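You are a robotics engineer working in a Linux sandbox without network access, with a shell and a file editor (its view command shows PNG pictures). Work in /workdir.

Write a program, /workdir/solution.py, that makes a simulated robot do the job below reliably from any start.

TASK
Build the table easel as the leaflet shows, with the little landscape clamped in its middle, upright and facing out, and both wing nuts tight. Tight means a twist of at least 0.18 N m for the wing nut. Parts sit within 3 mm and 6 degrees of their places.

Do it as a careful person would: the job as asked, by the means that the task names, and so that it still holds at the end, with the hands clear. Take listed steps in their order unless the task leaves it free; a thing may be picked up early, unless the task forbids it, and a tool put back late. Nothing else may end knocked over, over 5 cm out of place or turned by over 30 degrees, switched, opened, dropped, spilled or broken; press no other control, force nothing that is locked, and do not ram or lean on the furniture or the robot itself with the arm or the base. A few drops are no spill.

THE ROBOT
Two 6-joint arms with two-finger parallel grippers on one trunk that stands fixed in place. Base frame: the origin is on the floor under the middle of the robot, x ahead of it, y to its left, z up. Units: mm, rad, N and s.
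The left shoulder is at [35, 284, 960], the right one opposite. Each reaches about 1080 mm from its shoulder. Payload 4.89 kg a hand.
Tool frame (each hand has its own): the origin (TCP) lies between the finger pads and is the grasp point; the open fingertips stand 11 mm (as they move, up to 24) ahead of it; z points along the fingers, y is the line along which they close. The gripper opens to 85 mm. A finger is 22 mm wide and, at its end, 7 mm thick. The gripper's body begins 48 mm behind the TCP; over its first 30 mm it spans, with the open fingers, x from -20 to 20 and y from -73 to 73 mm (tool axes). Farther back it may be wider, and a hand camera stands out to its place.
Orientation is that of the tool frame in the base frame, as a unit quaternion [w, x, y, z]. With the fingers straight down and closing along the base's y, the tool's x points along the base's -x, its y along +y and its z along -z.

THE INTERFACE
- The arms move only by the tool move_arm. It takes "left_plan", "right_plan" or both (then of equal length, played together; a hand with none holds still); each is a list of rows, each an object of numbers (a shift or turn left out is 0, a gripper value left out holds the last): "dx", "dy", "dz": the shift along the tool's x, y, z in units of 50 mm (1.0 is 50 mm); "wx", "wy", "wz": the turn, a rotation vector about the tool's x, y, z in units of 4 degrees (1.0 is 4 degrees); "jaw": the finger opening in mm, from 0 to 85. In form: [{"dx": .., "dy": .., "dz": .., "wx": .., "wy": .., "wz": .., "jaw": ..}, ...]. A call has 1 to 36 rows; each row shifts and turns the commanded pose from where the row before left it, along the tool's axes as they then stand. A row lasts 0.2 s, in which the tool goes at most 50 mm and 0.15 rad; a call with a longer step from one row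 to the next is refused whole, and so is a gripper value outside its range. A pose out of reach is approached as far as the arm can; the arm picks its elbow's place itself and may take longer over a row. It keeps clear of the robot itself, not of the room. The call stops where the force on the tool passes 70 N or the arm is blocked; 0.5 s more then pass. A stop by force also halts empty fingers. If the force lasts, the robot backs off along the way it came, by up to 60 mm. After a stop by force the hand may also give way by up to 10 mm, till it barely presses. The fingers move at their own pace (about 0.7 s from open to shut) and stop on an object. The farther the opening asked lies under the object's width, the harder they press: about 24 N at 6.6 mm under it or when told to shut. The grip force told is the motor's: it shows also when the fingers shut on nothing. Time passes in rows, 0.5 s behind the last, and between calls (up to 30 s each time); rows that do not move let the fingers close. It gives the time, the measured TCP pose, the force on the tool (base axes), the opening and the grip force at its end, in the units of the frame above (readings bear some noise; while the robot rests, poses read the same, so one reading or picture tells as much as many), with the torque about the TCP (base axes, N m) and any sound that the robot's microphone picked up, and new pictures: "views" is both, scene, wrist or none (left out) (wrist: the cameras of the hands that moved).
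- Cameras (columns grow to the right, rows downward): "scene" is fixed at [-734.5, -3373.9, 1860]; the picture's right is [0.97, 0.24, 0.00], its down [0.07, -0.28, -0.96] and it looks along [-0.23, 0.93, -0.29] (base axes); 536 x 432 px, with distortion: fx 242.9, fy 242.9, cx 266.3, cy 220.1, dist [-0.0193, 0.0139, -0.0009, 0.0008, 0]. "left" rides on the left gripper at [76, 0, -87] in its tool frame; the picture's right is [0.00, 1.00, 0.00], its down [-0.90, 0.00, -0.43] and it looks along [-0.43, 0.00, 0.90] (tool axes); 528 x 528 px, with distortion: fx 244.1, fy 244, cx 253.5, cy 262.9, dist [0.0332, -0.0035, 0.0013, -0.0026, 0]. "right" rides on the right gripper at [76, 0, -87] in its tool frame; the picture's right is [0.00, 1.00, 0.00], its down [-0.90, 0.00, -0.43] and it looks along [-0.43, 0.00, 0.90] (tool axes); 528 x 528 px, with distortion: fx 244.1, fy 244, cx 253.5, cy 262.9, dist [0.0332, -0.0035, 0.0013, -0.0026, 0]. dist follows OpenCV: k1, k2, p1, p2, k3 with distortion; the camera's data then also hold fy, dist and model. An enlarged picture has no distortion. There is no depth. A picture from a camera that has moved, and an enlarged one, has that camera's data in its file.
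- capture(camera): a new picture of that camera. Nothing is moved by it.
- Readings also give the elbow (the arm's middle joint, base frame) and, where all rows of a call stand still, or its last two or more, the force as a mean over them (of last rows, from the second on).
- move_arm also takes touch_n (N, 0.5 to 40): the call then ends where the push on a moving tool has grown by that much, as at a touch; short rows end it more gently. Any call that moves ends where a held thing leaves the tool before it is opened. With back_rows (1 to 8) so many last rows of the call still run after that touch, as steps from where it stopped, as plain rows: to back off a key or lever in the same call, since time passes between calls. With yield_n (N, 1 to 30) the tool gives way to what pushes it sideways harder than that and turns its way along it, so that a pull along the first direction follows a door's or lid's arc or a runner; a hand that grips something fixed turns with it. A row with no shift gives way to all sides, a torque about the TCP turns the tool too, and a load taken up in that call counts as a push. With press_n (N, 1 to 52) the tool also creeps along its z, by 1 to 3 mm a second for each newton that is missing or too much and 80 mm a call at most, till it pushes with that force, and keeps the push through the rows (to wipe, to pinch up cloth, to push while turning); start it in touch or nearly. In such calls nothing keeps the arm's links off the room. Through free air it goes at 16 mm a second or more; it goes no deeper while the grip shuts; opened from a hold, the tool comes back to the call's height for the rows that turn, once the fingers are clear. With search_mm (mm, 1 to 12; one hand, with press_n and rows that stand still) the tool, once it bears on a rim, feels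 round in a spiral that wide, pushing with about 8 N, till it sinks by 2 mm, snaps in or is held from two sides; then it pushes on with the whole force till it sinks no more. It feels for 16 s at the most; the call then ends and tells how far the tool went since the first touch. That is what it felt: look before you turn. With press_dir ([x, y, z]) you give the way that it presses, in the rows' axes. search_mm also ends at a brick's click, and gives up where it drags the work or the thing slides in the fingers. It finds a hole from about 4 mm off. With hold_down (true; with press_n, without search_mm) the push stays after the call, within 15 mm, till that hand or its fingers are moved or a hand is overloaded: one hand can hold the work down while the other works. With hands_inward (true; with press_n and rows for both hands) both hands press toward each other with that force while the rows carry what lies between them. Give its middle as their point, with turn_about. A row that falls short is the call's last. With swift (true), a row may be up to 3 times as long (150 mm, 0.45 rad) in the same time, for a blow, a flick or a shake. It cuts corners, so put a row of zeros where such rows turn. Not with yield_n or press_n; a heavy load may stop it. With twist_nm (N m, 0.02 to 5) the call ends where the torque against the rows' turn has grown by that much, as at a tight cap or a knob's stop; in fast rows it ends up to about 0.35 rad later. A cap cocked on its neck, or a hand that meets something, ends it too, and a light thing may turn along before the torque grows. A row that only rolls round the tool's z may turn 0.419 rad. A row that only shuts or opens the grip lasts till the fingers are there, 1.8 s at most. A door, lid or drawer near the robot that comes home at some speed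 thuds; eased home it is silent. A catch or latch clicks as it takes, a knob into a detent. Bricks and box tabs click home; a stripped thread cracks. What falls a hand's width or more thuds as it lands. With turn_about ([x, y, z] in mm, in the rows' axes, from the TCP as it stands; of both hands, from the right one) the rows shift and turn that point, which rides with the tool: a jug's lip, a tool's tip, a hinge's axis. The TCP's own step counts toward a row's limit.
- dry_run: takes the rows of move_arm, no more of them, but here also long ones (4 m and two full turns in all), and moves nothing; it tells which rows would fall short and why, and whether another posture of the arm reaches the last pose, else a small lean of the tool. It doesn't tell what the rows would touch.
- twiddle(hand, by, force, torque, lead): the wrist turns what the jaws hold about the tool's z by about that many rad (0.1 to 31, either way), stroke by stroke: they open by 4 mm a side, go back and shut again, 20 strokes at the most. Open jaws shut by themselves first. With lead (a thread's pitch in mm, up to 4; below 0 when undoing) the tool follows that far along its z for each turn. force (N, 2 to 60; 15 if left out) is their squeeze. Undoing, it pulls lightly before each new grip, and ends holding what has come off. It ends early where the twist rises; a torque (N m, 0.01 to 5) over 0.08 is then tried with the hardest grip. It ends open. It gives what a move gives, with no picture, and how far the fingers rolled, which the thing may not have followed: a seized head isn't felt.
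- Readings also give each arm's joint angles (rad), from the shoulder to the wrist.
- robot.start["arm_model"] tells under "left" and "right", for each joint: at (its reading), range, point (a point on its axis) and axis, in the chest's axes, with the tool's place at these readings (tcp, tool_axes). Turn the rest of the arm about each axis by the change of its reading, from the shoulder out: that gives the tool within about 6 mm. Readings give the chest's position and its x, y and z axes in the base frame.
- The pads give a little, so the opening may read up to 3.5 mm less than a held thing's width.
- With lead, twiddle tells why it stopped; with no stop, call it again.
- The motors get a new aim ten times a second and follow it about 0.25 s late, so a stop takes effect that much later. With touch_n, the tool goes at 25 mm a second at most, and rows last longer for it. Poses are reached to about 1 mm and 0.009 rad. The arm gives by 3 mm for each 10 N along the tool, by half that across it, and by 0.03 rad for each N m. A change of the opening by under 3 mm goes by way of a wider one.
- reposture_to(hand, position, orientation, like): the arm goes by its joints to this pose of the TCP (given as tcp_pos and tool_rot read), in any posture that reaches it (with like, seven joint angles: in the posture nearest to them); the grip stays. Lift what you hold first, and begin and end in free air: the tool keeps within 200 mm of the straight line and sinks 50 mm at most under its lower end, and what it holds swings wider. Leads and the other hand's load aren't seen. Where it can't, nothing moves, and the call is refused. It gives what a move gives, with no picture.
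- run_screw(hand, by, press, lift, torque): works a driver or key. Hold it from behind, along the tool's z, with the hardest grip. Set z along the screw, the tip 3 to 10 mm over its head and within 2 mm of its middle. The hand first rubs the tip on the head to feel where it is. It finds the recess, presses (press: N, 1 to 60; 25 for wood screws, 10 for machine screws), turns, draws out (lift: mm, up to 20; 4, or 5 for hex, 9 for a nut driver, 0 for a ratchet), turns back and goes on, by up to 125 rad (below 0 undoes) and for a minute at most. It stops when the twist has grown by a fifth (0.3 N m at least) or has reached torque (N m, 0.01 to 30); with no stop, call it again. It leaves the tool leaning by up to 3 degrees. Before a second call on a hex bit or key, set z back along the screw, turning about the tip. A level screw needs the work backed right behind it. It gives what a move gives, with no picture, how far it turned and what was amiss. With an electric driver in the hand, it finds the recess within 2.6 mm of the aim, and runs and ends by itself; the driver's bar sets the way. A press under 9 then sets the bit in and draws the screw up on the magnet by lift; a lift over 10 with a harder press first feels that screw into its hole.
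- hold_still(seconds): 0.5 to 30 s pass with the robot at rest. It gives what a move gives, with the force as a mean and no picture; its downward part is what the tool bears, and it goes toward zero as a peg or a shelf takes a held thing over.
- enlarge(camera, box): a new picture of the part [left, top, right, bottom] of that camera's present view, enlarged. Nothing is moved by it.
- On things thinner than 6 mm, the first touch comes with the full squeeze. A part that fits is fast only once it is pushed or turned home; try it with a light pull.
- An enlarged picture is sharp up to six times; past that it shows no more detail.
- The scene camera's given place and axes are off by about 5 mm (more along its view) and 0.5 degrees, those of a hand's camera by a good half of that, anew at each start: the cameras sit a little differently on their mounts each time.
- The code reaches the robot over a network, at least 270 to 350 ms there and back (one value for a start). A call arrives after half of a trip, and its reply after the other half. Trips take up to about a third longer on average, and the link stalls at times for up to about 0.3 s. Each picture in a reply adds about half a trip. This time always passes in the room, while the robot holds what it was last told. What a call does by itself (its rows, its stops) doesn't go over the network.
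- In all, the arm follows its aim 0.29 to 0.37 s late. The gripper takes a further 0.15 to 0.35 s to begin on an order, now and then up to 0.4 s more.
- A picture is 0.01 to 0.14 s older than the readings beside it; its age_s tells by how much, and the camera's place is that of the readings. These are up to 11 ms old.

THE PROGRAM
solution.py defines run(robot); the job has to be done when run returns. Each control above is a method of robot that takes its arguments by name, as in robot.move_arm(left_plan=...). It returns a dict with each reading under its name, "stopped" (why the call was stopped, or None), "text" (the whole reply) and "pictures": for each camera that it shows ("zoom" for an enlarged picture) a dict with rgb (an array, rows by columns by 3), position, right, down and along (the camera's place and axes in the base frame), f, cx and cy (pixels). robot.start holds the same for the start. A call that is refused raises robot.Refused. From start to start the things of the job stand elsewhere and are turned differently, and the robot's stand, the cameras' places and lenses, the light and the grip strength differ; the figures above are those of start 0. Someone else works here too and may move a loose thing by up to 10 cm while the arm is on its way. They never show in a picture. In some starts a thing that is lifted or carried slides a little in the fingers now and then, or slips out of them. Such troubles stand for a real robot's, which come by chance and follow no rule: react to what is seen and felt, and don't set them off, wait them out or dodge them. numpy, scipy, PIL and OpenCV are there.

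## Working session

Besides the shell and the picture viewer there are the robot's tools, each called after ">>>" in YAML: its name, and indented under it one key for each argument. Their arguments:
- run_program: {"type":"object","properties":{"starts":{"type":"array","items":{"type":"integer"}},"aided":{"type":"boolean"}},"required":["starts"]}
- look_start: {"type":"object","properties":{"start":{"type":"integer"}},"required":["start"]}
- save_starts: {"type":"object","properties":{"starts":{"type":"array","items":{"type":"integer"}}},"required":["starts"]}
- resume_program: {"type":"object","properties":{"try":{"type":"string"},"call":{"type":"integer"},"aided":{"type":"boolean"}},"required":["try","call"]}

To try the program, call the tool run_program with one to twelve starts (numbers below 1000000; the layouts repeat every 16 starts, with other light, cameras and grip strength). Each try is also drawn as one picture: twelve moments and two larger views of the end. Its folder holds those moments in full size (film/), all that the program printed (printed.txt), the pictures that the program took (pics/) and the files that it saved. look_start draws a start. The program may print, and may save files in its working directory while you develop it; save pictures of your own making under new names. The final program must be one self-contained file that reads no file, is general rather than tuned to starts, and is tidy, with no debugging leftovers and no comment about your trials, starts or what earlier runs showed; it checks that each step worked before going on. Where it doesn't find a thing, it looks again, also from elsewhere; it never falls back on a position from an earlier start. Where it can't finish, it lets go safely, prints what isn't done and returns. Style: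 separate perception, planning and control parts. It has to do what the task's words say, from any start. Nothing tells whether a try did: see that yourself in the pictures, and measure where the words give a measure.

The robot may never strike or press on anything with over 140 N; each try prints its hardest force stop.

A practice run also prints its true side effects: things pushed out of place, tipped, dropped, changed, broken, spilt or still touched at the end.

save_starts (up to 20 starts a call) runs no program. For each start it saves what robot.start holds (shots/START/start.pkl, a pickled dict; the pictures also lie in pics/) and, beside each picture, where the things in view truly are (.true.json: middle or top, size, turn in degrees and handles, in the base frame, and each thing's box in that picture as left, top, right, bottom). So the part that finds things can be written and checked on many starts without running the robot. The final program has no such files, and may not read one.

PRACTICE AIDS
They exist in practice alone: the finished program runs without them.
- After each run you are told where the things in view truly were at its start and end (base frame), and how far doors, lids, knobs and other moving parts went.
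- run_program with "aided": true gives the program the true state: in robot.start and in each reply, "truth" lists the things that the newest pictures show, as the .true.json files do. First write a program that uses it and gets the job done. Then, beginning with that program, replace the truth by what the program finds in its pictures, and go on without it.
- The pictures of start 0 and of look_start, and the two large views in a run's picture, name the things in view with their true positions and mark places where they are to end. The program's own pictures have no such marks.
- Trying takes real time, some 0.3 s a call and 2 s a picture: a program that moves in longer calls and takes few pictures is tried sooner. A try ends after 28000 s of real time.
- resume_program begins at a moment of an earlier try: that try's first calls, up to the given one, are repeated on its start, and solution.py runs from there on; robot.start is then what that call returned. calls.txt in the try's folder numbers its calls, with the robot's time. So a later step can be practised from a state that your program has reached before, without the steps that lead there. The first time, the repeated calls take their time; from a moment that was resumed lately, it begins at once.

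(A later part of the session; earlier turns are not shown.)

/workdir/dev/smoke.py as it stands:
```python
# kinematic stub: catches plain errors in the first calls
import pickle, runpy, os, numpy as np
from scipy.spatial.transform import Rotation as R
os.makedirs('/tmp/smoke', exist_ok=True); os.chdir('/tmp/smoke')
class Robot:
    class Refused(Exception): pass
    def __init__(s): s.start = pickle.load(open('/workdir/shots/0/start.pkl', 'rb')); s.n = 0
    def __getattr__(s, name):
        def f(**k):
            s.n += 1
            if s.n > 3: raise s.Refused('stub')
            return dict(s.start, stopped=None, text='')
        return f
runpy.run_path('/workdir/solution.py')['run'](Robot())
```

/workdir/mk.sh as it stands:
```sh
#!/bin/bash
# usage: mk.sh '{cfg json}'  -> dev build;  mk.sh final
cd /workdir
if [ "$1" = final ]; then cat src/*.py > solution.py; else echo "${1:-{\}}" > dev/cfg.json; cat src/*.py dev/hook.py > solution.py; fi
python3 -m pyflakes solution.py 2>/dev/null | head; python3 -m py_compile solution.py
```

```bash
cd /workdir && cat src/h_looking.py src/i_nuts.py
```

```text
# ======================================================================================
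# Control, part 2: taking the cameras to where they can find and follow things.
# ======================================================================================

# How far each part may sit off in its seat: shifts (mm) and turns (degrees) along its axes.
PLAY = {"upright": ((0.25, 0.25, 0.3), (0.5, 0.6, 0.7)), "ledge": ((0.6, 0.6, 0.4), (0.5, 0.3, 0.4)),
        "canvas": ((2.0, 0.7, 0.4), (1.0, 0.3, 0.5)), "clamp": ((0.6, 0.6, 0.4), (0.5, 0.3, 0.4)),
        "rail": ((1.0, 1.0, 0.4), (0.4, 0.3, 0.8)), "nut": ((0.5, 0.5, 1.0), (1.0, 1.0, 4.0))}


class Looker:
    """Keeps the scene true to the table."""

    def __init__(self, rig):
        self.rig, self.scene = rig, rig.scene
        self.vouched = None    # a thing that shows poorly from close by, but that a search found in its place

    def visit(self, planner, options, take):
        """Go to each (tool pose, joint angles) option, the nearest next, and take pictures there."""
        options, views = list(options), []
        while options:
            pose, _ = options.pop(int(np.argmin([planner.travel(joints) for _, joints in options])))
            try:
                self.rig.go(planner, pose)
            except NoWay as trouble:
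                print(trouble)
                continue
            views.append(take())
        return views

    def ring(self, planner, centre):
        """Wide views outward from over a point of the table, four ways."""
        options = []
        for bearing in range(0, 360, 90):
            for radius in (300, 220, 140):
                target = centre + apply(turn("z", bearing), (radius, 0, 0))
                poses = planner.view_poses(target, (470,), (20,), (bearing + 180, bearing + 160, bearing + 200))
                if poses:
                    options.append(poses[0])
                    break
        return self.visit(planner, options, planner.hand.picture)

    def measure_table(self, planner):
        """Two views side by side, and the level on which they agree."""
        hand, target = planner.hand, self.rig.centre - 280 * UP
        options = planner.view_poses(target, (470, 520), (20,))
        if not options:
            raise Trouble("there is no place to see the table from")
        pose, _ = min(options, key=lambda option: planner.travel(option[1]))
        inward = unit((planner.arm.foot - pose[:3, 3]) * (1, 1, 0))
        views = []
        for spot in (pose, shift(*(110 * np.cross(UP, inward) + 15 * inward)) @ pose):
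            self.rig.go(planner, spot, 85.0)
            views.append(hand.picture())
        return views, table_height(views, target)

    def find_base(self, views, centre):
        """The base, and with it the table's true height, which may lie a little off the centre's."""
        scene, base, best = self.scene, self.scene.base, (0.0, None)
        for offset in (-6, -20, 8, -34):
            scene.table = centre[2] + offset
            for _, pose in scene.candidates(base, views, centre, 400)[:2]:
                pose = fit_pose(base.shape, pose, views, sliding(base.shape, pose, 3, 1, 6))
                best = max(best, (scene.likeness(base, pose, views), pose), key=first)
            if best[0] > 0.6:
                break
        if best[0] < 0.35:
            raise Trouble("the base is not to be seen")
        base.pose = best[1]
        scene.table = base.pose[2, 3]

    def look_around_base(self, planner):
        """Wide and close views of the base from five places, as unlike as the arm can reach."""
        hand, base = planner.hand, self.scene.base
        options = planner.view_poses(base.middle, (400, 480, 560), (10, 35, 52))

        def novelty(option):
            pose = option[0]
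            return min(gap_between(pose, other)[1] + 1.5 * lean(inv(pose) @ other) for other, _ in chosen) \
                - 0.05 * np.linalg.norm(pose[:3, 3] - base.middle)

        chosen = sorted(options, key=lambda option: planner.travel(option[1]))[:1]
        while len(chosen) < min(5, len(options)):
            chosen.append(max(options, key=novelty))
        views = self.visit(planner, chosen, lambda: (hand.picture(), hand.close_up(base.corners, 20)))
        if len(views) < 2:
            raise Trouble(f"the {hand.side} hand cannot see the base")
        return zip(*views)

    def calibrate(self, planner):
        """Look at the base from several sides and correct the camera's mount. Returns the wide views."""
        scene, base, mount = self.scene, self.scene.base, planner.hand.mount
        for _ in range(3):
            wide, close = self.look_around_base(planner)
            blockers = scene.blockers(base)
            pose = fit_pose(base.shape, base.pose, wide, sliding(base.shape, base.pose, 10, 2, 12), blockers)
            pose = calibrate(mount, base.shape, pose, close, sliding(base.shape, pose, 5, 2, 5), blockers)
            if agreement(base.shape, pose, close, blockers) > 0.6:
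                scene.move_easel(pose)
                mount.table_colour = table_colour(wide, pose[:3, 3], pose[2, 3])
                planner.hand.calibrated = True
                return list(wide)
            mount.correction = np.eye(4)
            self.find_easel(wide)
        raise Trouble(f"the {planner.hand.side} hand's views of the base do not agree")

    def survey(self):
        """Find the table and all things on it."""
        scene, planner = self.scene, self.rig.surveyor()
        views, level = self.measure_table(planner)
        centre = np.r_[self.rig.centre[:2], level]
        scene.headroom = level + SHAPES["leaflet"].high[2] + 10
        views += self.ring(planner, centre)
        self.find_base(views, centre)
        views += self.calibrate(planner)
        scene.table = scene.base.pose[2, 3]
        lost = scene.find([thing for thing in scene.things if thing is not scene.holder], views, centre, 560)
        if lost:
            views += self.sweep(planner)
            scene.find(lost, views, scene.base.middle, 560)
        for thing in scene.leaflet, scene.canvas:
            if thing.pose is None:
                raise Trouble(f"the {thing.kind} is not to be seen")
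        scene.map_clutter(views)
        scene.mark_ground()

    def check_loose(self, planner, thing):
        """Fit a thing on the table anew from close by, or else search for it. Returns whether it was in its place."""
        scene, views = self.scene, [planner.hand.close_up(thing.corners)]
        freedom = sliding(thing.shape, thing.pose, 3.0, 8.0 if thing.kind == "nut" else 2.0, 0.5)
        pose = fit_pose(thing.shape, thing.pose, views, freedom, scene.blockers(thing))
        vouched, self.vouched = self.vouched, None
        moved = np.linalg.norm(apply(pose, thing.shape.corners) - thing.corners, axis=1).mean()
        if scene.likeness(thing, pose, views) > (0.36 if moved < 6 else scene.LIKE):
            scene.put(thing, pose)
        elif thing is not vouched:
            middle = thing.middle
            self.relocate(planner, thing, middle)
            self.vouched = thing if np.linalg.norm(thing.middle - middle) < 5 else None
            return False
        return True

    def look_over(self, planner, centre, count, take=None):
        """Views of a point of the table, wide unless told otherwise, from a few places as unlike as the arm can reach."""
        options = planner.view_poses(centre, (340, 430, 520), (10, 30, 45))
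        chosen = sorted(options, key=lambda option: planner.travel(option[1]))[:1]

        def novelty(option):
            eye = (option[0] @ planner.hand.mount.camera)[:3, 3]
            apart = min(np.linalg.norm(eye - (other @ planner.hand.mount.camera)[:3, 3]) for other, _ in chosen)
            return min(apart, 220) - 0.4 * np.linalg.norm(eye - centre) - 30 * planner.travel(option[1])

        while len(chosen) < min(count, len(options)):
            chosen.append(max(options, key=novelty))
        return self.visit(planner, chosen, take or planner.hand.picture)

    def sweep(self, planner):
        """Wide views of the whole table, from around the base."""
        return self.look_over(planner, self.scene.base.middle, 3) + self.ring(planner, self.scene.base.middle)

    def relocate(self, planner, thing, near):
        """Find a thing that is not where it was: near that point first, then all over the table."""
        scene, centre = self.scene, np.r_[near[:2], self.scene.table]
        thing.pose = None
        views = self.look_over(planner, centre, 2)
        if self.is_seated(thing, views) or self.examine(planner, thing, views, centre, 240):
            return
        views += self.sweep(planner)
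        if not self.is_seated(thing, views) and not self.examine(planner, thing, views, scene.base.middle, 560):
            raise Trouble(f"the {thing.kind} is lost")

    def examine(self, planner, thing, views, centre, radius):
        """Go through the places where the views may show a lost thing, from close by if in doubt.

        Returns whether the thing was found.
        """
        scene = self.scene
        for likeness, pose in scene.suspects(thing, views, centre, radius)[:3]:
            if 0.3 < likeness < 0.76 or likeness > 0.3 and flips_from(thing.kind, pose):
                corners = apply(pose, thing.shape.corners)
                middle, size = corners.mean(axis=0), np.ptp(corners, axis=0).max()
                close = self.look_over(planner, middle, 2, functools.partial(planner.hand.close_up, corners, 25.0))
                likeness, pose = (close and scene.suspects(thing, close, middle, 25 + size * 0.6) or [(0.0, None)])[0]
            if likeness > scene.LIKE:
                scene.put(thing, pose)
                return True
        return False

    def is_seated(self, thing, views):
        """Whether a lost part has dropped into its seat; if so, that is noted."""
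        scene = self.scene
        for seat in scene.open_seats(thing.kind) if thing.kind != "nut" else ():
            pose = fit_pose(thing.shape, scene.base.pose @ seat, views, freedom_in(np.eye(4), (1.5,) * 3, (1,) * 3),
                            scene.blockers())
            if scene.likeness(thing, pose, views) > scene.LIKE:
                thing.pose, thing.seat = pose, seat
                return True
        return False

    def find_easel(self, views):
        """Find the base, which is not where it was."""
        scene, parts = self.scene, self.scene.easel()
        poses = [part.pose for part in parts]
        for part in parts:
            part.pose = None
        found = scene.candidates(scene.base, views, poses[0][:3, 3], 240)
        for part, pose in zip(parts, poses):
            part.pose = pose
        if not found or found[0][0] < 0.4:
            raise Trouble("the base is lost")
        scene.move_easel(max((found[0][1], found[0][1] @ turn("z", 180)), key=lambda pose: pose[:3, 0] @ poses[0][:3, 0]))

    def relocate_easel(self, planner):
        views = self.look_over(planner, self.scene.base.middle, 3)
        if self.fit_easel(planner.hand, views, ()) < 0.55:
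            self.find_easel(views)

    def fit_load(self, hand, views):
        """Fit the held part anew, from farther off if it has slid. Returns how well it agrees with the views."""
        shape, guess = hand.load.shape, views[-1].tool @ hand.held
        turns = {"ledge": (1.0, 1.5, 0.3), "nut": (0.5, 1.5, 4.0)}.get(hand.load.kind, (0.1, 1.5, 0.1))
        best, score, strained = guess, -1.0, False
        for loose in (1.0, 3.0, 7.0):
            freedom = freedom_in(inv(hand.held), (1.5 * loose, 0.7, 1.2 * loose), np.multiply(turns, (1, loose, 1)))
            pose = fit_pose(shape, guess, views, freedom)
            share = agreement(shape, pose, views)
            if share > score + (-0.03 if strained else 0.1):
                best, score = pose, share
            strained = gap_between(guess, best)[0] > 2 * loose
            if score > 0.8 and not strained:
                break
        hand.hold = hand.hold._replace(pose=inv(best) @ views[-1].tool)
        return score

    def fit_easel(self, hand, views, kinds):
        """Fit the base anew, and then the mounted parts of these kinds. Returns how well the easel agrees."""
        scene, base = self.scene, self.scene.base
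        load = [(hand.load.shape, hand.tool @ hand.held)] if hand.load else []
        blockers = scene.blockers(base) + load
        pose, score = base.pose, -1.0
        for loose in (1.0, 4.0):
            fitted = fit_pose(base.shape, base.pose, views, sliding(base.shape, base.pose, loose, loose / 2, 0.3), blockers)
            share = agreement(base.shape, fitted, views, blockers, credit=3.0)
            if share > score + 0.08:
                pose, score = fitted, share
            if score > 0.85:
                break
        scene.move_easel(pose)
        for part in scene.easel():
            if part.kind in kinds:
                blockers = scene.blockers(part) + load
                guess = base.pose @ part.seat if part.kind == "upright" else part.pose
                part.pose = fit_pose(part.shape, guess, views, freedom_in(np.eye(4), *PLAY[part.kind]), blockers)
                score = max(score, agreement(part.shape, part.pose, views, blockers) - 0.2)
        return score

    def fit_stud(self, hand, seat, views):
        """A nut's seat, moved from the middle of the rail's hole to where the stud stands in it."""
        freedom = freedom_in(np.eye(4), (1.0, 1.0, 0.2), ())
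        pose = fit_pose(SHAPES["stud"], seat, views, freedom, [(hand.load.shape, hand.tool @ hand.held)])
        return raised(pose, seat[2, 3] - pose[2, 3])

    def fit_mounted(self, hand, part):
        """Fit a part that was just mounted. Returns its shift from its seat, or None if it is not to be seen there."""
        views, scene = [hand.picture()], self.scene
        self.fit_easel(hand, views, ())
        blockers, guess, score = scene.blockers(part), part.pose, -1.0
        for loose in (1.0, 3.0, 9.0):
            shifts, turns = PLAY[part.kind]
            shifts = np.multiply(shifts, (min(loose, 4.0), 1, loose))
            pose = fit_pose(part.shape, guess, views, freedom_in(np.eye(4), shifts, turns), blockers)
            share = agreement(part.shape, pose, views, blockers)
            if share > score + 0.1:
                part.pose, score = pose, share
        return (inv(scene.base.pose) @ part.pose - part.seat)[:3, 3] if score > 0.3 else None


# ======================================================================================
# Control, part 3: turning a wing nut onto its stud.
# ======================================================================================

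class Wrench:
    """A hand that points straight down over a stud and turns the nut on it by the hub."""

    OPEN = 54.0        # mm, for the fingers to pass round the wings
    CLEAR = 4.0        # mm from the fingertips down to the nut's foot
    CAUGHT = 5.5       # mm from the nut's foot down to the rail, once the thread has caught
    PRESS = 3.0        # mm by which the hand bears down, so that the easel does not turn along
    RUNNING, TIGHT, ENOUGH = 0.12, 0.24, 0.36    # N m, with room over the 0.18 asked for the noise of the readings

    def __init__(self, hand, seat):
        self.hand, self.seat = hand, seat
        self.axis = seat @ hand.hold.pose    # the tool's pose at the start of its roll, were the nut down
        self.angle, self.height = 0.0, self.CAUGHT

    def roll(self, angle, height, step, jaw=None, **options):
        """Roll to an angle, clockwise from above, and to a height over the axis. Returns whether it got there."""
        hand, centre = self.hand, raised(self.axis, height)
        offset = pose_twist(inv(centre @ turn("z", self.angle)) @ hand.aim)
        poses = [centre @ turn("z", self.angle + (angle - self.angle) * k) @ twist_pose(offset * (1 - k))
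                 for k in np.linspace(0, 1, max(1, math.ceil(abs(angle - self.angle) / step)) + 1)]
        done = hand.follow(poses if jaw else poses[1:], jaw, **options)
        midway = (self.angle + angle) / 2
        self.angle = angle if done else midway + (heading(inv(self.axis) @ hand.aim) - midway + 180) % 360 - 180
        return done

    def tap(self):
        """Come down on the stud. Returns the tool's height at the touch."""
        self.hand.line(raised(self.axis, ENTRY["nut"] + 4))
        self.hand.feel(raised(self.axis, ENTRY["nut"] - 6), 2.0, 1.0)
        return self.hand.tool[2, 3]

    def seek(self, tip):
        """Tap around in a spiral. Returns whether the nut came down lower than it does on the stud's tip."""
        centre = self.axis
        for k in range(1, 13):
            self.hand.line(raised(self.hand.aim, 3.0))
            self.axis = centre @ shift(*apply(turn("z", 137.5 * k), (0.8 * math.sqrt(k), 0, 0)))
            if tip - 3.3 < self.tap() < tip - 0.8:
                return True
        return False

    def catch(self):
        """Start the nut on its thread, feeling around for the stud if need be. Returns whether it has caught."""
        slack = self.hand.rest(1.0)[2]
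        tip = self.tap()
        return self.start(slack) or self.seek(tip) and self.start(slack)

    def start(self, slack):
        """Turn the nut on the stud. Returns whether it then holds against a light pull."""
        hand = self.hand
        self.roll(STROKE, hand.tool[2, 3] - self.axis[2, 3] - 2.0, 15.0)
        self.roll(STROKE, hand.tool[2, 3] - self.axis[2, 3] + 3.0, 15.0)
        if slack - hand.rest(1.0)[2] > 2.0:
            self.roll(STROKE, self.CAUGHT, 15.0)
            return True
        self.roll(STROKE, ENTRY["nut"] + 5, 20.0)
        self.roll(0, ENTRY["nut"] + 5, 20.0)
        return False

    def make_room(self):
        """Near the end of the wrist's roll, go back by half a turn and grip anew."""
        if self.angle > STROKE - 40:
            self.roll(self.angle - 180, self.height, 22.5, self.OPEN)
            if not HUB - 3.5 < self.hand.grip(0.0) < HUB + 8:
                raise Trouble("the nut is not on its stud")

    def run_down(self):
        """Turn on to the end of the roll, slowly near the rail. Returns whether the twist rose on the way."""
        self.make_room()
        start, near = self.angle, self.height < 1.2
        done = self.roll(STROKE, max(self.height - THREAD_PITCH / 2, 0), 8.0 if near else 20.0, twist_nm=0.2)
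        self.height = max(self.height - THREAD_PITCH * (self.angle - start) / 360, 0)
        return not done

    def draw_tight(self):
        """Turn on in small steps while the twist grows. Returns the twist at the end."""
        twists = [0.0]
        for _ in range(8):
            self.make_room()
            self.roll(self.angle + 5, self.height - self.PRESS, 2.5)
            twists.append(self.hand.torque[2])
            if twists[-1] < self.RUNNING or len(twists) > 2 and twists[-1] > self.ENOUGH:
                break
        return np.mean(twists[-2:])

    def tighten(self):
        """Run a nut that has caught down its stud, and draw it tight."""
        self.axis[:3, 3] = self.seat[:3, 3] + (self.CLEAR + fingertip_reach(HUB)) * UP
        if not any(self.run_down() and self.draw_tight() > self.TIGHT for _ in range(26)):
            raise Trouble("the nut does not get tight")
```

```bash
cd /workdir && cat src/j_job.py
```

```text
# ======================================================================================
# Control, part 4: the steps of the job.
# ======================================================================================

ORDER = ("upright", "ledge", "canvas", "clamp", "rail", "nut")
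BEARS_ON = {"upright": (), "ledge": ("upright",), "canvas": ("ledge",), "clamp": ("upright", "canvas"),
            "rail": ("upright", "clamp"), "nut": ("rail",)}
NUDGES = ((0, 0), (0, 0), (0, -1), (1, 0), (0, 1), (-1, 0))    # mm along the seat's x and y, try after try


class Builder:
    """Takes the parts up and mounts them, in the leaflet's order."""

    ROUNDS = 14      # carries allowed for one part
    SETBACKS = 5     # and how many of them may go wrong

    def __init__(self, robot):
        self.rig = Rig(robot)
        self.scene = self.rig.scene
        self.looker = Looker(self.rig)
        self.chooser = Chooser(self.scene, self.rig.planners)
        self.faults = []

    def holder(self):
        """The planner of the hand that holds a part, or None."""
        return next((planner for planner in self.rig.planners if planner.hand.load), None)

    def approach(self, thing, carry):
        """Bring the open hand to stand before the thing. Returns whether it still lies as was planned for."""
        planner, grip = carry.planner, carry.grip
        self.rig.go(planner, thing.pose @ grip.pose @ shift(z=-STANDOFF), grip.opening)
        return (self.looker.check_loose(planner, thing)
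                and self.chooser.pick_cost(planner, thing, thing.pose, grip) < math.inf)

    def grasp(self, thing, hand, grip):
        """Close the hand on the thing before which it stands."""
        tool, before = thing.pose @ grip.pose, hand.aim
        hand.line(between(before, tool, 9.0, 180)[1])
        least = HUB / 2 if thing.kind == "nut" and not grip.mounts else grip.width - 4.5
        if hand.feel(tool, 5.0, 4.0) > 4.0 or not least < hand.grip(0.0) < grip.width + 2.0:
            hand.grip(grip.opening)
            hand.line(before, 8.0)
            raise Trouble(f"the fingers missed the {thing.kind}")
        along = (inv(hand.tool) @ thing.pose - inv(grip.pose))[:3, 3]
        hand.load, hand.hold = thing, grip._replace(pose=grip.pose @ shift(-along[0], 0, -along[2]), width=hand.opening)
        thing.pose = thing.seat = None
        self.scene.holder_empty |= thing is self.scene.canvas

    def release(self, planner):
        """Open the hand and take it off its part."""
        hand, thing = planner.hand, planner.hand.load
        thing.pose, hand.load = hand.tool @ hand.held, None
        hand.grip(hand.hold.opening)
        hand.line(self.chooser.retreat(planner, thing, hand.aim, hand.hold.opening)[1], 8.0)

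    def fetch(self, kind):
        """Take up the next part of a kind. Returns what to do with it, or None if things lie otherwise by now."""
        for thing in self.scene.of_kind(kind):
            if thing.pose is None:
                self.looker.relocate(self.rig.surveyor(), thing, self.scene.base.middle)
                return None
        thing, carry = self.chooser.next_carry(kind)
        if carry is None:
            self.looker.relocate(self.rig.surveyor(), thing, thing.middle)
            raise Trouble(f"no hand can get at the {kind}")
        hand = carry.planner.hand
        if not hand.calibrated:
            self.looker.calibrate(carry.planner)
        if not self.approach(thing, carry):
            return None
        self.grasp(thing, hand, carry.grip)
        hand.line(raised(hand.aim, LIFT), 8.0)
        return carry

    def set_down(self, carry):
        """Put the held part on the table."""
        planner, hand = carry.planner, carry.planner.hand
        thing, hold = hand.load, hand.hold
        self.rig.go(planner, raised(carry.goal, LIFT) @ hold.pose)
        if self.looker.fit_load(hand, [hand.picture()]) < 0.5:
            hand.hold = hold
        if hand.feel(raised(carry.goal, 5) @ hand.hold.pose, 3.0, 5.0) > 2.5:
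            self.scene.uneven.append(carry.goal[:3, 3])
            hand.line(raised(carry.goal, LIFT) @ hand.hold.pose, 8.0)
            raise Trouble(f"something lies where the {thing.kind} was to be put")
        hand.feel(raised(carry.goal, -8) @ hand.hold.pose, 2.5, 1.0)
        self.release(planner)
        self.scene.put(thing, settled(thing.kind, carry.goal, self.scene.table))
        self.looker.check_loose(planner, thing)

    def sight(self, planner, seat):
        """Look at the held part and at where it is to go. Returns the pose that it should end in."""
        hand, kind = planner.hand, planner.hand.load.kind
        entry = raised(self.scene.base.pose @ seat, ENTRY[kind])
        corners = hand.load.shape.corners[hand.load.shape.corners[:, 2] < 31]
        points = np.vstack([apply(hand.tool @ hand.held, corners), apply(entry, corners)])
        views = [hand.picture(), hand.close_up(points, 25.0)]
        if self.looker.fit_load(hand, views) < 0.4 and kind != "canvas":
            raise Askew(f"the {kind} does not sit in the fingers as it should")
        if self.looker.fit_easel(hand, views, BEARS_ON[kind]) < 0.4:
            self.looker.relocate_easel(planner)
            raise Trouble("the easel was not where it had been")
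        goal = self.scene.seat_pose(kind, seat, views[0].eye)
        return self.looker.fit_stud(hand, goal, views[1:]) if kind == "nut" else goal

    def enter(self, hand, tools):
        """Feel the held part through these tool poses, from the first on. Returns whether it went in."""
        if hand.load.kind != "upright":
            return hand.follow(through(tools, 1.1, 2.0)[1:], touch_n=3.0) and hand.force[2] < 3
        deeper = 4.0 - hand.feel(raised(tools[1], -4.0), 2.0, 0.7)
        tools = [hand.aim] + [raised(tool, -deeper) for tool in tools[2:]]
        return hand.follow(through(tools, 2.5, 2.0), touch_n=10.0) and hand.force[2] < 3

    def lower(self, hand, goal):
        """Take a part that has entered down to its seat. Returns whether it got there."""
        for nudge in NUDGES:
            tool = goal @ shift(*nudge) @ hand.hold.pose
            if hand.tool[2, 3] > tool[2, 3] + 7:
                hand.feel(raised(tool, 4), 8.0, 3.0)
            if hand.tool[2, 3] < tool[2, 3] + 7:
                hand.feel(raised(tool, -5), 5.0, 1.0)
            height = hand.tool[2, 3] - tool[2, 3]
            if height < 2.8:
                return True
            self.looker.fit_load(hand, [hand.picture()])
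            hand.line(raised(goal, (hand.tool @ hand.held)[2, 3] - goal[2, 3] + 3) @ hand.hold.pose, 3.0, 2.0)
        return False

    def withdraw(self, hand, goal):
        """Draw a part straight up off the easel. Returns False, with the part pushed back, if the easel clings to it."""
        tool = goal @ hand.hold.pose
        depth = ENTRY[hand.load.kind] + tool[2, 3] - hand.tool[2, 3]
        clear = raised(hand.aim, max(depth, 0) + 5)
        if depth < 5:
            hand.line(clear, 5.0)
            return True
        if hand.feel(clear, 4.0, 3.0) < 3 and hand.rest()[2] > -3.0:
            return True
        hand.feel(raised(tool, -5), 12.0, 2.0)
        return False

    def insert(self, carry):
        """Bring the held part into its seat, or else back to where it is clear of the easel."""
        planner, hand, seat = carry.planner, carry.planner.hand, carry.seat
        kind = hand.load.kind
        stages = entry_stages(kind, seat)
        self.rig.go(planner, self.scene.base.pose @ seat @ stages[0] @ hand.hold.pose)
        for nudge in NUDGES:
            goal = self.sight(planner, seat)
            tools = [goal @ shift(*nudge) @ stage @ hand.hold.pose for stage in stages]
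            hand.line(tools[1], 10.0)
            if kind == "nut":
                wrench = Wrench(hand, goal @ shift(*nudge))
                if wrench.catch():
                    return self.fasten(hand, wrench, seat)
            elif (self.enter(hand, tools[1:]) and (self.lower(hand, goal) or kind in SLIDERS)
                  or not self.withdraw(hand, goal)):
                return self.leave(planner, goal, seat)
            hand.line(tools[0], 6.0, 3.0)
        raise Trouble(f"the {kind} does not go in")

    def leave(self, planner, goal, seat):
        """Let go of a part in its seat and see how it sits there; grip it again and put it right if need be."""
        hand, part, grip = planner.hand, planner.hand.load, planner.hand.hold
        for tries_left in (2, 1, 0):
            self.release(planner)
            part.pose, part.seat = goal, seat
            off = self.looker.fit_mounted(hand, part)
            if off is None:
                part.seat = None
                return self.looker.relocate(planner, part, goal[:3, 3])
            if off[2] < 2.0 and (part.kind != "canvas" or abs(off[0]) < 1.5):
                return None
            if not tries_left:
                return self.faults.append(f"the {part.kind} does not sit quite in its place")
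            goal = self.scene.seat_pose(part.kind, seat, goal[:3, 3])
            self.grasp(part, hand, grip)
            if part.kind == "canvas":
                hand.line(raised(hand.aim, 3.0))
                hand.line(raised(goal, max(off[2], 0) + 3.0) @ hand.hold.pose, 3.0)
            self.lower(hand, goal)

    def fasten(self, hand, wrench, seat):
        """Tighten a nut that has caught, and take the hand off it."""
        nut, hand.load = hand.load, None
        try:
            wrench.tighten()
        finally:
            hand.grip(wrench.OPEN)
            hand.line(raised(hand.aim, STANDOFF), 8.0)
        nut.pose, nut.seat = wrench.seat @ turn("z", -wrench.angle), seat
        if wrench.height > 3.0:
            self.faults.append("a nut has jammed above the rail")

    def recover(self, planner):
        """Find the part that has slipped out of a hand."""
        hand = planner.hand
        thing, hand.load = hand.load, None
        hand.grip(hand.hold.opening)
        self.looker.relocate(planner, thing, (hand.tool @ hand.held)[:3, 3])

    def advance(self, kind, may_mount):
        """One carry of a part of this kind: into a seat, or to a better place on the table."""
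        try:
            carry = self.chooser.onward(self.holder(), may_mount) if self.holder() else self.fetch(kind)
            if carry and carry.seat is None:
                self.set_down(carry)
            elif carry:
                self.insert(carry)
        except Slipped as trouble:
            print(trouble)
            self.recover(self.holder())

    def mount(self, kind):
        """Bring one more part of a kind into a free seat."""
        open_seats, setbacks, may_mount = len(self.scene.open_seats(kind)), 0, True
        for _ in range(self.ROUNDS):
            try:
                self.advance(kind, may_mount)
            except Trouble as trouble:
                print(trouble)
                setbacks += 1
                may_mount = setbacks % 2 == 1 and not isinstance(trouble, Askew)
            if len(self.scene.open_seats(kind)) < open_seats:
                return
            if setbacks > self.SETBACKS:
                break
        raise Trouble(f"the {kind} could not be mounted")

    def build(self):
        self.looker.survey()
        self.scene.face_from_leaflet()
        for kind in ORDER:
            while self.scene.open_seats(kind):
                self.mount(kind)

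    def stand_down(self):
        """Put down what is still held, and take the hands away."""
        if self.holder():
            self.advance(self.holder().hand.load.kind, False)
        for planner in self.rig.planners:
            self.rig.park(planner)


def run(robot):
    builder = Builder(robot)
    for step in builder.build, builder.stand_down:
        try:
            step()
        except (Trouble, robot.Refused) as trouble:
            print(trouble)
    faults = builder.faults + [f"{kind} not mounted" for kind in ORDER for _ in builder.scene.open_seats(kind)]
    print("Not done: " + "; ".join(faults) if faults else "The easel is built.")
```

```bash
cd /workdir && ./mk.sh '{}' && python3 dev/smoke.py; cat lg.sh; ls runs | tail -5; df -h /workdir | tail -1; du -sh runs
```

```text
the left arm was short of its aim
the left arm was short of its aim
Not done: upright not mounted; upright not mounted; ledge not mounted; canvas not mounted; clamp not mounted; rail not mounted; nut not mounted; nut not mounted
calls 2 cpu 2 real 0
#!/bin/bash
# show the log of a run (default: the newest)
cd /workdir/runs; d=${1:-$(ls | tail -1)}; [ -d $d ] || d=$(ls -d $d* | head -1); cut -c1-${W:-190} $d/log.txt | grep -v -E "> sight|> release" | sed "s/move_arm {'right_plan': /R /; s/move_arm {'left_plan': /L /; s/stopped in row \([0-9]*\) (\(right\|left\) hand)/row\1/; s/  */ /g; s/\[ /[/g; s/'//g"
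026_start9
027_start11
028_start8
029_start8
030_start8
/dev/vda        252G  4.1G   78G   6% /
2.5G	runs
```

>>> run_program:
  starts: [1,3,10,11]
  aided: true

```text
start 1: the program ran to its end; ended at 749 s after 272 calls; force stops 0; side effects: none; picture: runs/031_start1/film.png
truly, at the start (base frame, mm): easel base middle [667.0, 28.0, 741.0], turned -50.0 degrees; easel upright middle [522.0, 99.0, 727.0], turned -44.0 degrees; easel upright middle [504.0, 182.0, 727.0], turned -41.0 degrees; dark easel ledge middle [562.0, -115.0, 735.0], turned -48.0 degrees; little landscape middle [864.0, -86.0, 791.0], turned -42.0 degrees; pale easel clamp middle [847.0, -192.0, 732.0], turned -47.0 degrees; head rail middle [748.0, -216.0, 727.0], turned -44.0 degrees; wing nut middle [827.0, 74.0, 729.0], turned 33.0 degrees; wing nut middle [694.0, -272.0, 729.0], turned 174.0 degrees; leaflet middle [896.0, 240.0, 853.0], turned -39.0 degrees; brass thumb nut middle [829.0, -349.0, 735.0], turned -45.0 degrees
truly, at the end (base frame, mm): easel base middle [666.0, 28.0, 741.0], turned -50.0 degrees; easel upright middle [631.0, 70.0, 859.0], turned -50.0 degrees; easel upright middle [701.0, -14.0, 859.0], turned -50.0 degrees; dark easel ledge middle [660.0, 23.0, 797.0], turned -50.0 degrees; little landscape middle [651.0, 14.0, 863.0], turned -50.0 degrees; pale easel clamp middle [658.0, 21.0, 933.0], turned -50.0 degrees; head rail middle [667.0, 29.0, 978.0], turned 130.0 degrees; wing nut middle [701.0, -14.0, 994.0], turned 127.0 degrees; wing nut middle [631.0, 70.0, 994.0], turned -21.0 degrees
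The easel is built.
calls 272 cpu 111 real 1088

start 3: the program ran to its end; ended at 350 s after 117 calls; force stops 0; side effects: none; picture: runs/031_start3/film.png
truly, at the start (base frame, mm): easel base middle [541.0, -512.0, 741.0], turned 94.0 degrees; easel upright middle [406.0, -341.0, 727.0], turned -90.0 degrees; easel upright middle [364.0, -264.0, 727.0], turned -87.0 degrees; dark easel ledge middle [341.0, -492.0, 735.0], turned -100.0 degrees; little landscape middle [547.0, -777.0, 791.0], turned -72.0 degrees; pale easel clamp middle [437.0, -741.0, 732.0], turned -93.0 degrees; head rail middle [311.0, -695.0, 727.0], turned 86.0 degrees; wing nut middle [248.0, -798.0, 729.0], turned 80.0 degrees; wing nut middle [371.0, -705.0, 729.0], turned 122.0 degrees; brass thumb nut middle [289.0, -936.0, 735.0], turned -90.0 degrees; brass thumb nut middle [289.0, -883.0, 735.0], turned -90.0 degrees; fibre washer middle [289.0, -988.0, 739.0], turned -90.0 degrees; orange oil study middle [386.0, -978.0, 776.0], turned -90.0 degrees; fittings board middle [289.0, -963.0, 728.0], turned -90.0 degrees; fibre washer middle [289.0, -1038.0, 739.0], turned -90.0 degrees; green oil study middle [422.0, -978.0, 776.0], turned -90.0 degrees
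truly, at the end (base frame, mm): easel base middle [539.0, -511.0, 741.0], turned 94.0 degrees; easel upright middle [543.0, -566.0, 859.0], turned -86.0 degrees; easel upright middle [535.0, -456.0, 859.0], turned -86.0 degrees; dark easel ledge middle [434.0, -307.0, 735.0], turned -170.0 degrees; little landscape middle [547.0, -777.0, 791.0], turned -72.0 degrees; pale easel clamp middle [437.0, -741.0, 732.0], turned -93.0 degrees; head rail middle [311.0, -695.0, 727.0], turned 86.0 degrees; wing nut middle [248.0, -798.0, 729.0], turned 80.0 degrees; wing nut middle [371.0, -705.0, 729.0], turned 122.0 degrees
the left arm was stopped in row 19 (left hand): the arm was blocked (forearm on something outside); the commanded pose is now the measured one
the left arm was stopped in row 3 (left hand): the arm was blocked (forearm on something outside); the commanded pose is now the measured one
the left arm was stopped in row 3 (left hand): the arm was blocked (forearm on something outside); the commanded pose is now the measured one
the left arm was stopped in row 3 (left hand): the arm was blocked (forearm on something outside); the commanded pose is now the measured one
the left arm was stopped in row 4 (left hand): the arm was blocked (forearm on something outside); the commanded pose is now the measured one
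the left arm was stopped in row 4 (left hand): the arm was blocked (forearm on something outside); the commanded pose is now the measured one
the ledge could not be mounted
the left arm was stopped in row 3 (left hand): the arm was blocked (forearm on something outside); the commanded pose is now the measured one
Not done: ledge not mounted; canvas not mounted; clamp not mounted; rail not mounted; nut not mounted; nut not mounted
calls 117 cpu 96 real 462

start 10: the program ran to its end; ended at 1614 s after 511 calls; force stops 0; side effects: te nut0 on the floor; picture: runs/031_start10/film.png
truly, at the start (base frame, mm): easel base middle [691.0, 38.0, 741.0], turned -36.0 degrees; easel upright middle [544.0, 121.0, 727.0], turned -46.0 degrees; easel upright middle [544.0, 223.0, 727.0], turned -41.0 degrees; dark easel ledge middle [555.0, -95.0, 735.0], turned 140.0 degrees; little landscape middle [930.0, -62.0, 791.0], turned -38.0 degrees; pale easel clamp middle [812.0, -142.0, 732.0], turned -45.0 degrees; head rail middle [777.0, -249.0, 727.0], turned -65.0 degrees; wing nut middle [835.0, -65.0, 729.0], turned -88.0 degrees; wing nut middle [656.0, -247.0, 729.0], turned 67.0 degrees; leaflet middle [904.0, 210.0, 853.0], turned -42.0 degrees; brass thumb nut middle [829.0, -349.0, 735.0], turned -45.0 degrees; brass thumb nut middle [866.0, -387.0, 735.0], turned -45.0 degrees
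truly, at the end (base frame, mm): easel base middle [689.0, 40.0, 741.0], turned -36.0 degrees; easel upright middle [644.0, 71.0, 859.0], turned 144.0 degrees; easel upright middle [733.0, 7.0, 860.0], turned -36.0 degrees; dark easel ledge middle [683.0, 33.0, 797.0], turned -36.0 degrees; little landscape middle [676.0, 23.0, 863.0], turned -36.0 degrees; pale easel clamp middle [682.0, 31.0, 933.0], turned -36.0 degrees; head rail middle [688.0, 40.0, 978.0], turned 144.0 degrees; wing nut middle [589.0, -934.0, 9.0], turned -97.0 degrees
the upright does not go in
the nut is not on its stud
the nut is lost
the nut is lost
the nut is lost
the nut is lost
the nut is lost
the nut could not be mounted
Not done: nut not mounted
calls 511 cpu 584 real 2353

start 11: the program ran to its end; ended at 888 s after 317 calls; force stops 0; side effects: none; picture: runs/031_start11/film.png
truly, at the start (base frame, mm): easel base middle [449.0, -446.0, 741.0], turned -88.0 degrees; easel upright middle [401.0, -296.0, 727.0], turned -89.0 degrees; easel upright middle [460.0, -232.0, 727.0], turned -89.0 degrees; dark easel ledge middle [245.0, -440.0, 735.0], turned -88.0 degrees; little landscape middle [596.0, -621.0, 791.0], turned -80.0 degrees; pale easel clamp middle [458.0, -716.0, 732.0], turned -76.0 degrees; head rail middle [317.0, -714.0, 727.0], turned -104.0 degrees; wing nut middle [319.0, -595.0, 729.0], turned 161.0 degrees; wing nut middle [231.0, -733.0, 729.0], turned 144.0 degrees; fibre washer middle [289.0, -938.0, 739.0], turned -90.0 degrees; brass thumb nut middle [289.0, -886.0, 735.0], turned -90.0 degrees; orange oil study middle [386.0, -928.0, 776.0], turned -90.0 degrees; fibre washer middle [289.0, -988.0, 739.0], turned -90.0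 degrees; brass thumb nut middle [289.0, -833.0, 735.0], turned -90.0 degrees; fittings board middle [289.0, -913.0, 728.0], turned -90.0 degrees; green oil study middle [422.0, -928.0, 776.0], turned -90.0 degrees
truly, at the end (base frame, mm): easel base middle [447.0, -446.0, 741.0], turned -89.0 degrees; easel upright middle [446.0, -392.0, 859.0], turned -89.0 degrees; easel upright middle [448.0, -501.0, 859.0], turned -89.0 degrees; dark easel ledge middle [439.0, -447.0, 797.0], turned -89.0 degrees; little landscape middle [427.0, -448.0, 863.0], turned -89.0 degrees; pale easel clamp middle [436.0, -446.0, 933.0], turned -89.0 degrees; head rail middle [447.0, -446.0, 978.0], turned 90.0 degrees; wing nut middle [446.0, -392.0, 994.0], turned -85.0 degrees; wing nut middle [448.0, -501.0, 994.0], turned -102.0 degrees
the upright slipped out of the fingers
the upright slipped out of the fingers
The easel is built.
calls 317 cpu 152 real 1248
```

```bash
cd /workdir && W=210 ./lg.sh 031_start3 | tail -75 | head -60
```

```text
 fit ledge moved [0.6 -0.3 -1.6 -0.1 0.7 -0.5] agree 0.26 vs truth [267.4 -13.8 60.4] yaw 19.7 tilt 0.7/0
 fit ledge moved [-0.5 -1.3 0. 0. 0. -1. ] agree 0.86 vs truth [0. -0.4 0. ] yaw 0.0 tilt 0.0/0
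 fit ledge moved [-0.4 1. 0. 0. 0. 1.4] agree 0.24 vs truth [-15.3 -53.7 0. ] yaw -0.1 tilt 0.0/0
 fit ledge moved [0.4 -5.3 0. 0. 0. -0.9] agree 0.45 vs truth [6.5 -2.2 0. ] yaw 0.1 tilt 0.0/0
 fit ledge moved [2.7 -0.7 0. 0. 0. 1.3] agree 0.18 vs truth [-14.8 -51.4 0. ] yaw -0.2 tilt 0.0/0
 fit ledge moved [-0.3 -4.6 0. 0. 0. 3.9] agree 0.30 vs truth [214.1 -30.5 0. ] yaw 14.9 tilt 0.0/0
< next_carry cpu 2 ledge left cost 13.5 slant 40 open 67 RELAY [434.1 -306.4 719.8]
 #82 t275 R 27} tcp [349.6 -424.4 1395.2] F [0.2 0.4 -0.5] T [-1. 1. 1.] gap 66.5 
 #83 t281 L 28} tcp [427.1 -313.8 1134.7] F [0.3 1.2 -0.5] T [-2. -3. -1.] gap 85.2 
 EXTRA {4.17 times; it has an f, cx and cy of its own: }
 #86 t285 L 8} tcp [435.4 -336.8 955.6] F [0.5 0.7 1. ] T [0. -3. -1.] gap 85.2 
 EXTRA {2.93 times; it has an f, cx and cy of its own: }
 #89 t290 L 8} tcp [537.8 -308.8 953.9] F [0. -1.2 0.1] T [4. -2. -2.] gap 85.2 
 EXTRA {3.20 times; it has an f, cx and cy of its own: }
 #92 t292 L 3} tcp [538.9 -306.5 954.8] F [0.5 0.5 0.1] T [-1. -4. 2.] gap 85.2 
 EXTRA {3.21 times; it has an f, cx and cy of its own: }
 #95 t296 L 6} tcp [540.4 -376.2 1005. ] F [0.3 -0.4 0.3] T [1. -4. -3.] gap 85.2 
 EXTRA {3.40 times; it has an f, cx and cy of its own: }
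< calibrate cpu 4 
> approach ledge
 #98 t307 L 32} [67.0] tcp [271.8 -462. 780.9] F [0.6 -0.5 -0.5] T [1. -1. -2.] gap 67.3 
 EXTRA {1.54 times; it has an f, cx and cy of its own: }
 fit ledge moved [1.4 -0.2 0.6 0. 0. 0.5] agree 0.73 vs truth [-0.6 -1.7 0.6] yaw 0.5 tilt 0.0/0
> grasp ledge
 #100 t309 L 1} tcp [268.3 -467.7 776.3] F [0.8 0.1 -0.7] T [1. 3. -2.] gap 67.3 
 #101 t312 L 10, touch_n: 5.0} tcp [264.2 -491.4 748. ] F [-0.3 -0.7 -0.8] T [2. -2. -3.] gap 67.3 
 #102 t315 L 1} [0.0] tcp [264.1 -491.4 748.1] F [-1. -0.8 0.1] T [-16. 2. -4.] gap 53.3 
 #103 t317 L 6} tcp [265.1 -489.7 788.9] F [0.4 -0.3 -1.6] T [-1. -5. 4.] gap 53.3 
> set_down
 #104 t323 L 21} tcp [442.3 -302.4 786.6] F [-0.2 -0.9 -2.3] T [-3. 0. -2.] gap 53.3 
 fit ledge moved [-0.7 0.5 0.8 0.2 -0.2 0.2] agree 0.90 vs truth [-1.2 -0.4 0.6] yaw 0.4 tilt 0.4/0
 #106 t326 L 7, touch_n: 3.0} tcp [440.8 -307.4 752.1] F [0. 0.6 -1.5] T [-3. -2. 0.] gap 53.3 
 #107 t328 L 14, touch_n: 2.5} tcp [441.3 -305.5 748.2] F [0.2 0.2 -0.5] T [-2. 8. 2.] gap 53.3 row6: TOUCH 
 #108 t330 L 1} [67.0] tcp [441. -306.4 748. ] F [-0.3 0.1 -0.3] T [0. 6. 0.] gap 67.4 
 #109 t332 L 6} tcp [470.1 -301.6 783.6] F [-0.2 0.2 0.2] T [4. -2. -1.] gap 67.4 
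 EXTRA {1.56 times; it has an f, cx and cy of its own: }
 fit ledge moved [2.5 1.3 0.7 0. 0. -0.1] agree 0.66 vs truth [-2.1 -1.1 0.7] yaw -0.1 tilt 0.0/0
< next_carry cpu 0 ledge right cost 4.5 slant 0 open 12.099999999999998 
> approach ledge
 #111 t338 L 34} tcp [660.4 65.1 1138.9] F [0.3 0.1 0.4] T [-5. -4. 4.] gap 67.4 row19: the arm was blocked (forearm on something outside); the commanded pose 
 EXTRA {the left forearm leant on something, up to 32 N: , stops so far: 1, row19: the arm was blocked (forearm on something outside); the commanded pose is now the measured
PRINT the left arm was row19: the arm was blocked (forearm on something outside); the commanded pose is now the measured one
< next_carry cpu 0 ledge right cost 4.5 slant 0 open 12.099999999999998 
> approach ledge
 #112 t339 L 19} tcp [659. 68.5 1137.7] F [0.2 0.2 -0.6] T [-3. -1. 1.] gap 67.4 row3: the arm was blocked (forearm on something outside); the commanded pos
 EXTRA {the left forearm leant on something, up to 69 N: , hardest press of base, trunk or arm so far: 66 N, stops so far: 2, row3: the arm was blocked (forearm on somet
PRINT the left arm was row3: the arm was blocked (forearm on something outside); the commanded pose is now the measured one
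< next_carry cpu 0 ledge right cost 4.5 slant 0 open 12.099999999999998 
> approach ledge
 #113 t341 L 19} tcp [657.3 71.3 1136.2] F [0.9 1.5 0.3] T [-3. 1. 1.] gap 67.4 row3: the arm was blocked (forearm on something outside); the commanded pose i
 EXTRA {the left forearm leant on something, up to 76 N: , hardest press of base, trunk or arm so far: 73 N, stops so far: 3, row3: the arm was blocked (forearm on somet
PRINT the left arm was row3: the arm was blocked (forearm on something outside); the commanded pose is now the measured one
< next_carry cpu 0 ledge right cost 4.5 slant 0 open 12.099999999999998 
> approach ledge
 #114 t344 L 19} tcp [653.1 70.8 1123.3] F [0.2 -0.2 -0.2] T [3. 1. -1.] gap 67.4 row3: the arm was blocked (forearm on something outside); the commanded pos
 EXTRA {the left forearm leant on something, up to 77 N: , hardest press of base, trunk or arm so far: 73 N, stops so far: 4, row3: the arm was blocked (forearm on somet
PRINT the left arm was row3: the arm was blocked (forearm on something outside); the commanded pose is now the measured one
< next_carry cpu 0 ledge right cost 4.5 slant 0 open 12.099999999999998 
> approach ledge
 #115 t346 L 19} tcp [648.6 82.6 1118.1] F [0.2 -0.7 0.1] T [0. 3. -4.] gap 67.4 row4: the arm was blocked (forearm on something outside); the commanded pos
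```

```bash
cd /workdir && W=200 ./lg.sh 031_start10 | grep -n "not on its stud" ; W=200 ./lg.sh 031_start10 | grep -B62 -A12 "not on its stud" | head -100
```

```text
562:PRINT the nut is not on its stud
 #313 t850 R 2} tcp [642.9 71.1 1010.4] F [1.8 0.6 8.2] T [0. 0. 27.] gap 13.8 
 #314 t852 R 2} tcp [642.9 70.9 1010.4] F [0.2 0.3 5.9] T [5. -1. 39.] gap 13.8 
 TWIST 0.33 height 0.2
 #315 t854 R 1} [54.0] tcp [643. 70.9 1010.3] F [-0.1 0.3 -0.1] T [1. 5. -2.] gap 53.6 
 #316 t856 R 6} tcp [642.8 71.4 1051.2] F [1.2 0. 0.9] T [1. 2. 3.] gap 53.6 
STATE 316
> mount nut
< next_carry cpu 2 nut right cost 1.6 slant 12 open 31.0 RELAY [476.4 111.9 720.9]
> approach nut
 #317 t864 R 17} [31.0] tcp [836.7 -78.5 792.8] F [0.1 0.2 -0.7] T [-1. 4. 1.] gap 30.9 
 EXTRA {4.99 times; it has an f, cx and cy of its own: }
 fit nut moved [-0.2 -0.9 0. 0. 0. -1.8] agree 0.89 vs truth [0.6 0.9 1.6] yaw -0.3 tilt 0.0/0
> grasp nut
 #319 t865 R 1} tcp [835.9 -77.2 785.8] F [0.6 0.6 0.1] T [-2. 1. -4.] gap 30.9 
 #320 t868 R 10, touch_n: 5.0} tcp [836.2 -67.3 748.8] F [0.2 -0.4 0.1] T [-1. 2. 6.] gap 30.9 
 #321 t870 R 1} [0.0] tcp [836.2 -67.6 748.9] F [0.7 -0.4 0.2] T [1. 0. 2.] gap 14.7 
 #322 t872 R 6} tcp [836.6 -67.7 788.3] F [1.1 0.8 0.1] T [2. -1. 0.] gap 14.7 
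> set_down
 #323 t883 R 36} tcp [673.3 61.4 1058.8] F [-0.6 0.4 0. ] T [1. -3. 1.] gap 14.7 
 #324 t891 R 36} tcp [473.7 112.4 801.8] F [-0.1 -0.2 0.7] T [0. 0. 1.] gap 14.7 
 #325 t892 R 1} tcp [473.8 113.7 789.2] F [-0.2 -0.4 0.3] T [3. 0. 0.] gap 14.7 
 fit nut moved [-0.3 -1.2 -0.1 -0.1 0.1 -0.1] agree 0.90 vs truth [0.2 -0.4 0.6] yaw -0.1 tilt 0.1/0
 #327 t895 R 8, touch_n: 3.0} tcp [474.9 114. 753.8] F [-0.1 -0.4 -0.9] T [-2. 0. -2.] gap 14.7 
 #328 t898 R 13, touch_n: 2.5} tcp [473.8 113.8 749. ] F [-0.2 0.3 0.8] T [4. 2. 1.] gap 14.7 row7: TOUCH 
 #329 t899 R 1} [31.0] tcp [473.8 114. 749. ] F [0.6 -0.5 0.4] T [0. -2. 2.] gap 30.9 
 #330 t902 R 6} tcp [466.5 119.8 792.7] F [-0.2 0.2 -0.5] T [5. -1. 3.] gap 30.9 
 EXTRA {4.99 times; it has an f, cx and cy of its own: }
 fit nut moved [-0.2 0.2 -0. 0. 0. 0.7] agree 0.91 vs truth [-0.7 -0.9 1.6] yaw 0.7 tilt 0.0/0
< next_carry cpu 1 nut right cost 0.0 slant 0 open 31.0 
> approach nut
 #332 t911 R 32} [31.0] tcp [476.6 111.7 792. ] F [0. -0.9 -0.7] T [2. -1. -1.] gap 30.9 
 EXTRA {5.03 times; it has an f, cx and cy of its own: }
 fit nut moved [-0.5 1.7 -0. 0. 0. -0.8] agree 0.89 vs truth [-0.3 0.9 1.5] yaw -0.0 tilt 0.0/0
> grasp nut
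 #334 t913 R 1} tcp [476.3 112.6 784.5] F [-0.3 -0.5 0. ] T [3. 1. 0.] gap 30.9 
 #335 t916 R 10, touch_n: 5.0} tcp [475.1 114.2 747.1] F [0.3 0.2 -0.3] T [-2. 0. 3.] gap 30.9 
 #336 t917 R 1} [0.0] tcp [475. 114.1 747.1] F [-0.1 -0.1 -1. ] T [1. -2. 6.] gap 14.7 
 #337 t920 R 5} tcp [476.2 113.4 786.4] F [-0.1 0.2 0. ] T [-1. 1. 1.] gap 14.7 
> insert
 #338 t928 R 36} tcp [631.1 70. 1054.1] F [0.3 0.3 -0.3] T [-2. -1. 0.] gap 14.7 
 #339 t934 R 20} tcp [736.9 7.2 1047.9] F [0.2 -0.3 -0.9] T [1. 1. 2.] gap 14.7 
 EXTRA {2.94 times; it has an f, cx and cy of its own: }
 fit nut moved [0.3 1.4 0.1 0.2 0.4 -0.3] agree 0.87 vs truth [0.5 -1. 0.4] yaw -0.3 tilt 0.3/1
 fit base moved [-1.4 -0.2 0.2 0. 0. 0.3] agree 0.89 vs truth [0.2 0.6 -0.2] yaw 0.5 tilt 8.2/0
 fit rail moved [0. -0.7 0. 0.1 -0. -0.4] agree 0.75 vs truth [-1.9 -0.4 -7.9] yaw -0.5 tilt 13.8/0
 fit stud moved [1.1 0.7 0. 0. 0. 0. ] agree 0.38
 #342 t937 R 4} tcp [730.4 8.3 1019.7] F [0. -0.4 10.1] T [-5. -2. 3.] gap 14.7 
 #343 t939 hold_still {seconds: 1.0} tcp [730.5 8.2 1019.7] F [0.1 -0.1 9. ] T [-4. -1. -3.] gap 14.7 
 #344 t940 R 1} tcp [730.5 8.2 1019.7] F [0.5 0.7 8.8] T [-1. 1. 0.] gap 14.7 
 #345 t942 R 11, touch_n: 2.0} tcp [730.7 8.4 1019.7] F [0.5 1.3 1.3] T [-5. 0. 0.] gap 14.7 row3: TOUCH 
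 #346 t947 R 20} tcp [731.5 8.1 1023.5] F [0. 0.3 -0.6] T [-3. 2. -1.] gap 14.7 
 #347 t948 R 1} tcp [731.2 7.7 1027.4] F [-0.2 -0.1 -0.1] T [-5. 0. 0.] gap 14.7 
 #348 t950 hold_still {seconds: 1.0} tcp [731.2 7.7 1027.2] F [0.2 0.2 -0.2] T [5. 3. 1.] gap 14.7 
 #349 t951 R 1} tcp [730.9 8.5 1017.3] F [-0.2 -0.6 17.7] T [-3. -3. -3.] gap 14.7 
> fasten
 #350 t956 R 9} [54.0] tcp [727.8 6.5 1010.1] F [0.9 -0.2 0. ] T [2. 0. 4.] gap 54.1 
 #351 t958 R 1} [0.0] tcp [727.8 6.8 1010.7] F [0.1 -0.5 0.7] T [2. -1. 3.] gap 15.0 
 #352 t960 R 9, twist_nm: 0.2} tcp [728.3 6.4 1011.2] F [-0.3 0.1 0.8] T [0. -1. -1.] gap 15.0 
 #353 t964 R 9} [54.0] tcp [728.4 6.5 1008. ] F [-0.5 -0.3 -0.5] T [2. 3. -1.] gap 53.5 heard: thud, thud, thud
 #354 t966 R 1} [0.0] tcp [728.6 5.9 1009.9] F [0.9 0. 2.8] T [-4. -2. -1.] gap 5.5 
 #355 t968 R 1} [54.0] tcp [728.2 6.3 1008.3] F [-0.3 0.4 -0.3] T [1. 0. 0.] gap 54.4 
 #356 t970 R 6} tcp [729.3 6.4 1049. ] F [1. -0.4 0.1] T [5. -1. -1.] gap 54.4 
PRINT the nut is not on its stud
> relocate nut
 #357 t976 R 23} tcp [348.7 -424.4 1396.2] F [0.1 0.3 -1. ] T [5. -2. -2.] gap 54.4 
 #358 t981 L 17} tcp [605. 180.6 1095.5] F [0.1 -0.2 -0.8] T [3. 1. -1.] gap 32.0 
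 #360 t985 L 12} tcp [724.5 107.1 941.7] F [-0.1 -0.2 0.1] T [1. -1. 0.] gap 32.0 
 #362 t988 L 3} tcp [724.7 105.6 960.9] F [-0.4 -0.2 0. ] T [0. -1. -2.] gap 32.0 
 #364 t992 L 15} tcp [621.6 151.7 933.7] F [-0.5 0. 1. ] T [3. 3. 1.] gap 32.0 
 #366 t1001 L 32} tcp [626.4 -72.9 935.8] F [-0.5 -0.2 -0.2] T [3. -2. -2.] gap 32.0 
 #368 t1006 L 15} tcp [749.8 40.4 1089.8] F [-0.2 -0.7 0.4] T [-2. -1. -3.] gap 32.0 
 #370 t1012 L 18} tcp [687.6 -100.3 1092.7] F [-0.8 -0.4 0.2] T [-5. 4. 4.] gap 32.0 
 #372 t1017 L 17} tcp [468.2 42.3 1092.6] F [-0.2 -0.3 0.1] T [2. -1. 0.] gap 32.0 
 #374 t1026 L 36} tcp [646.6 195.3 1094.1] F [0.1 0. -0.1] T [-1. 2. 3.] gap 32.0 
 #375 t1029 L 12} tcp [690.6 261.2 1092.5] F [0.7 -0.2 0.4] T [3. 1. -1.] gap 32.0 
```

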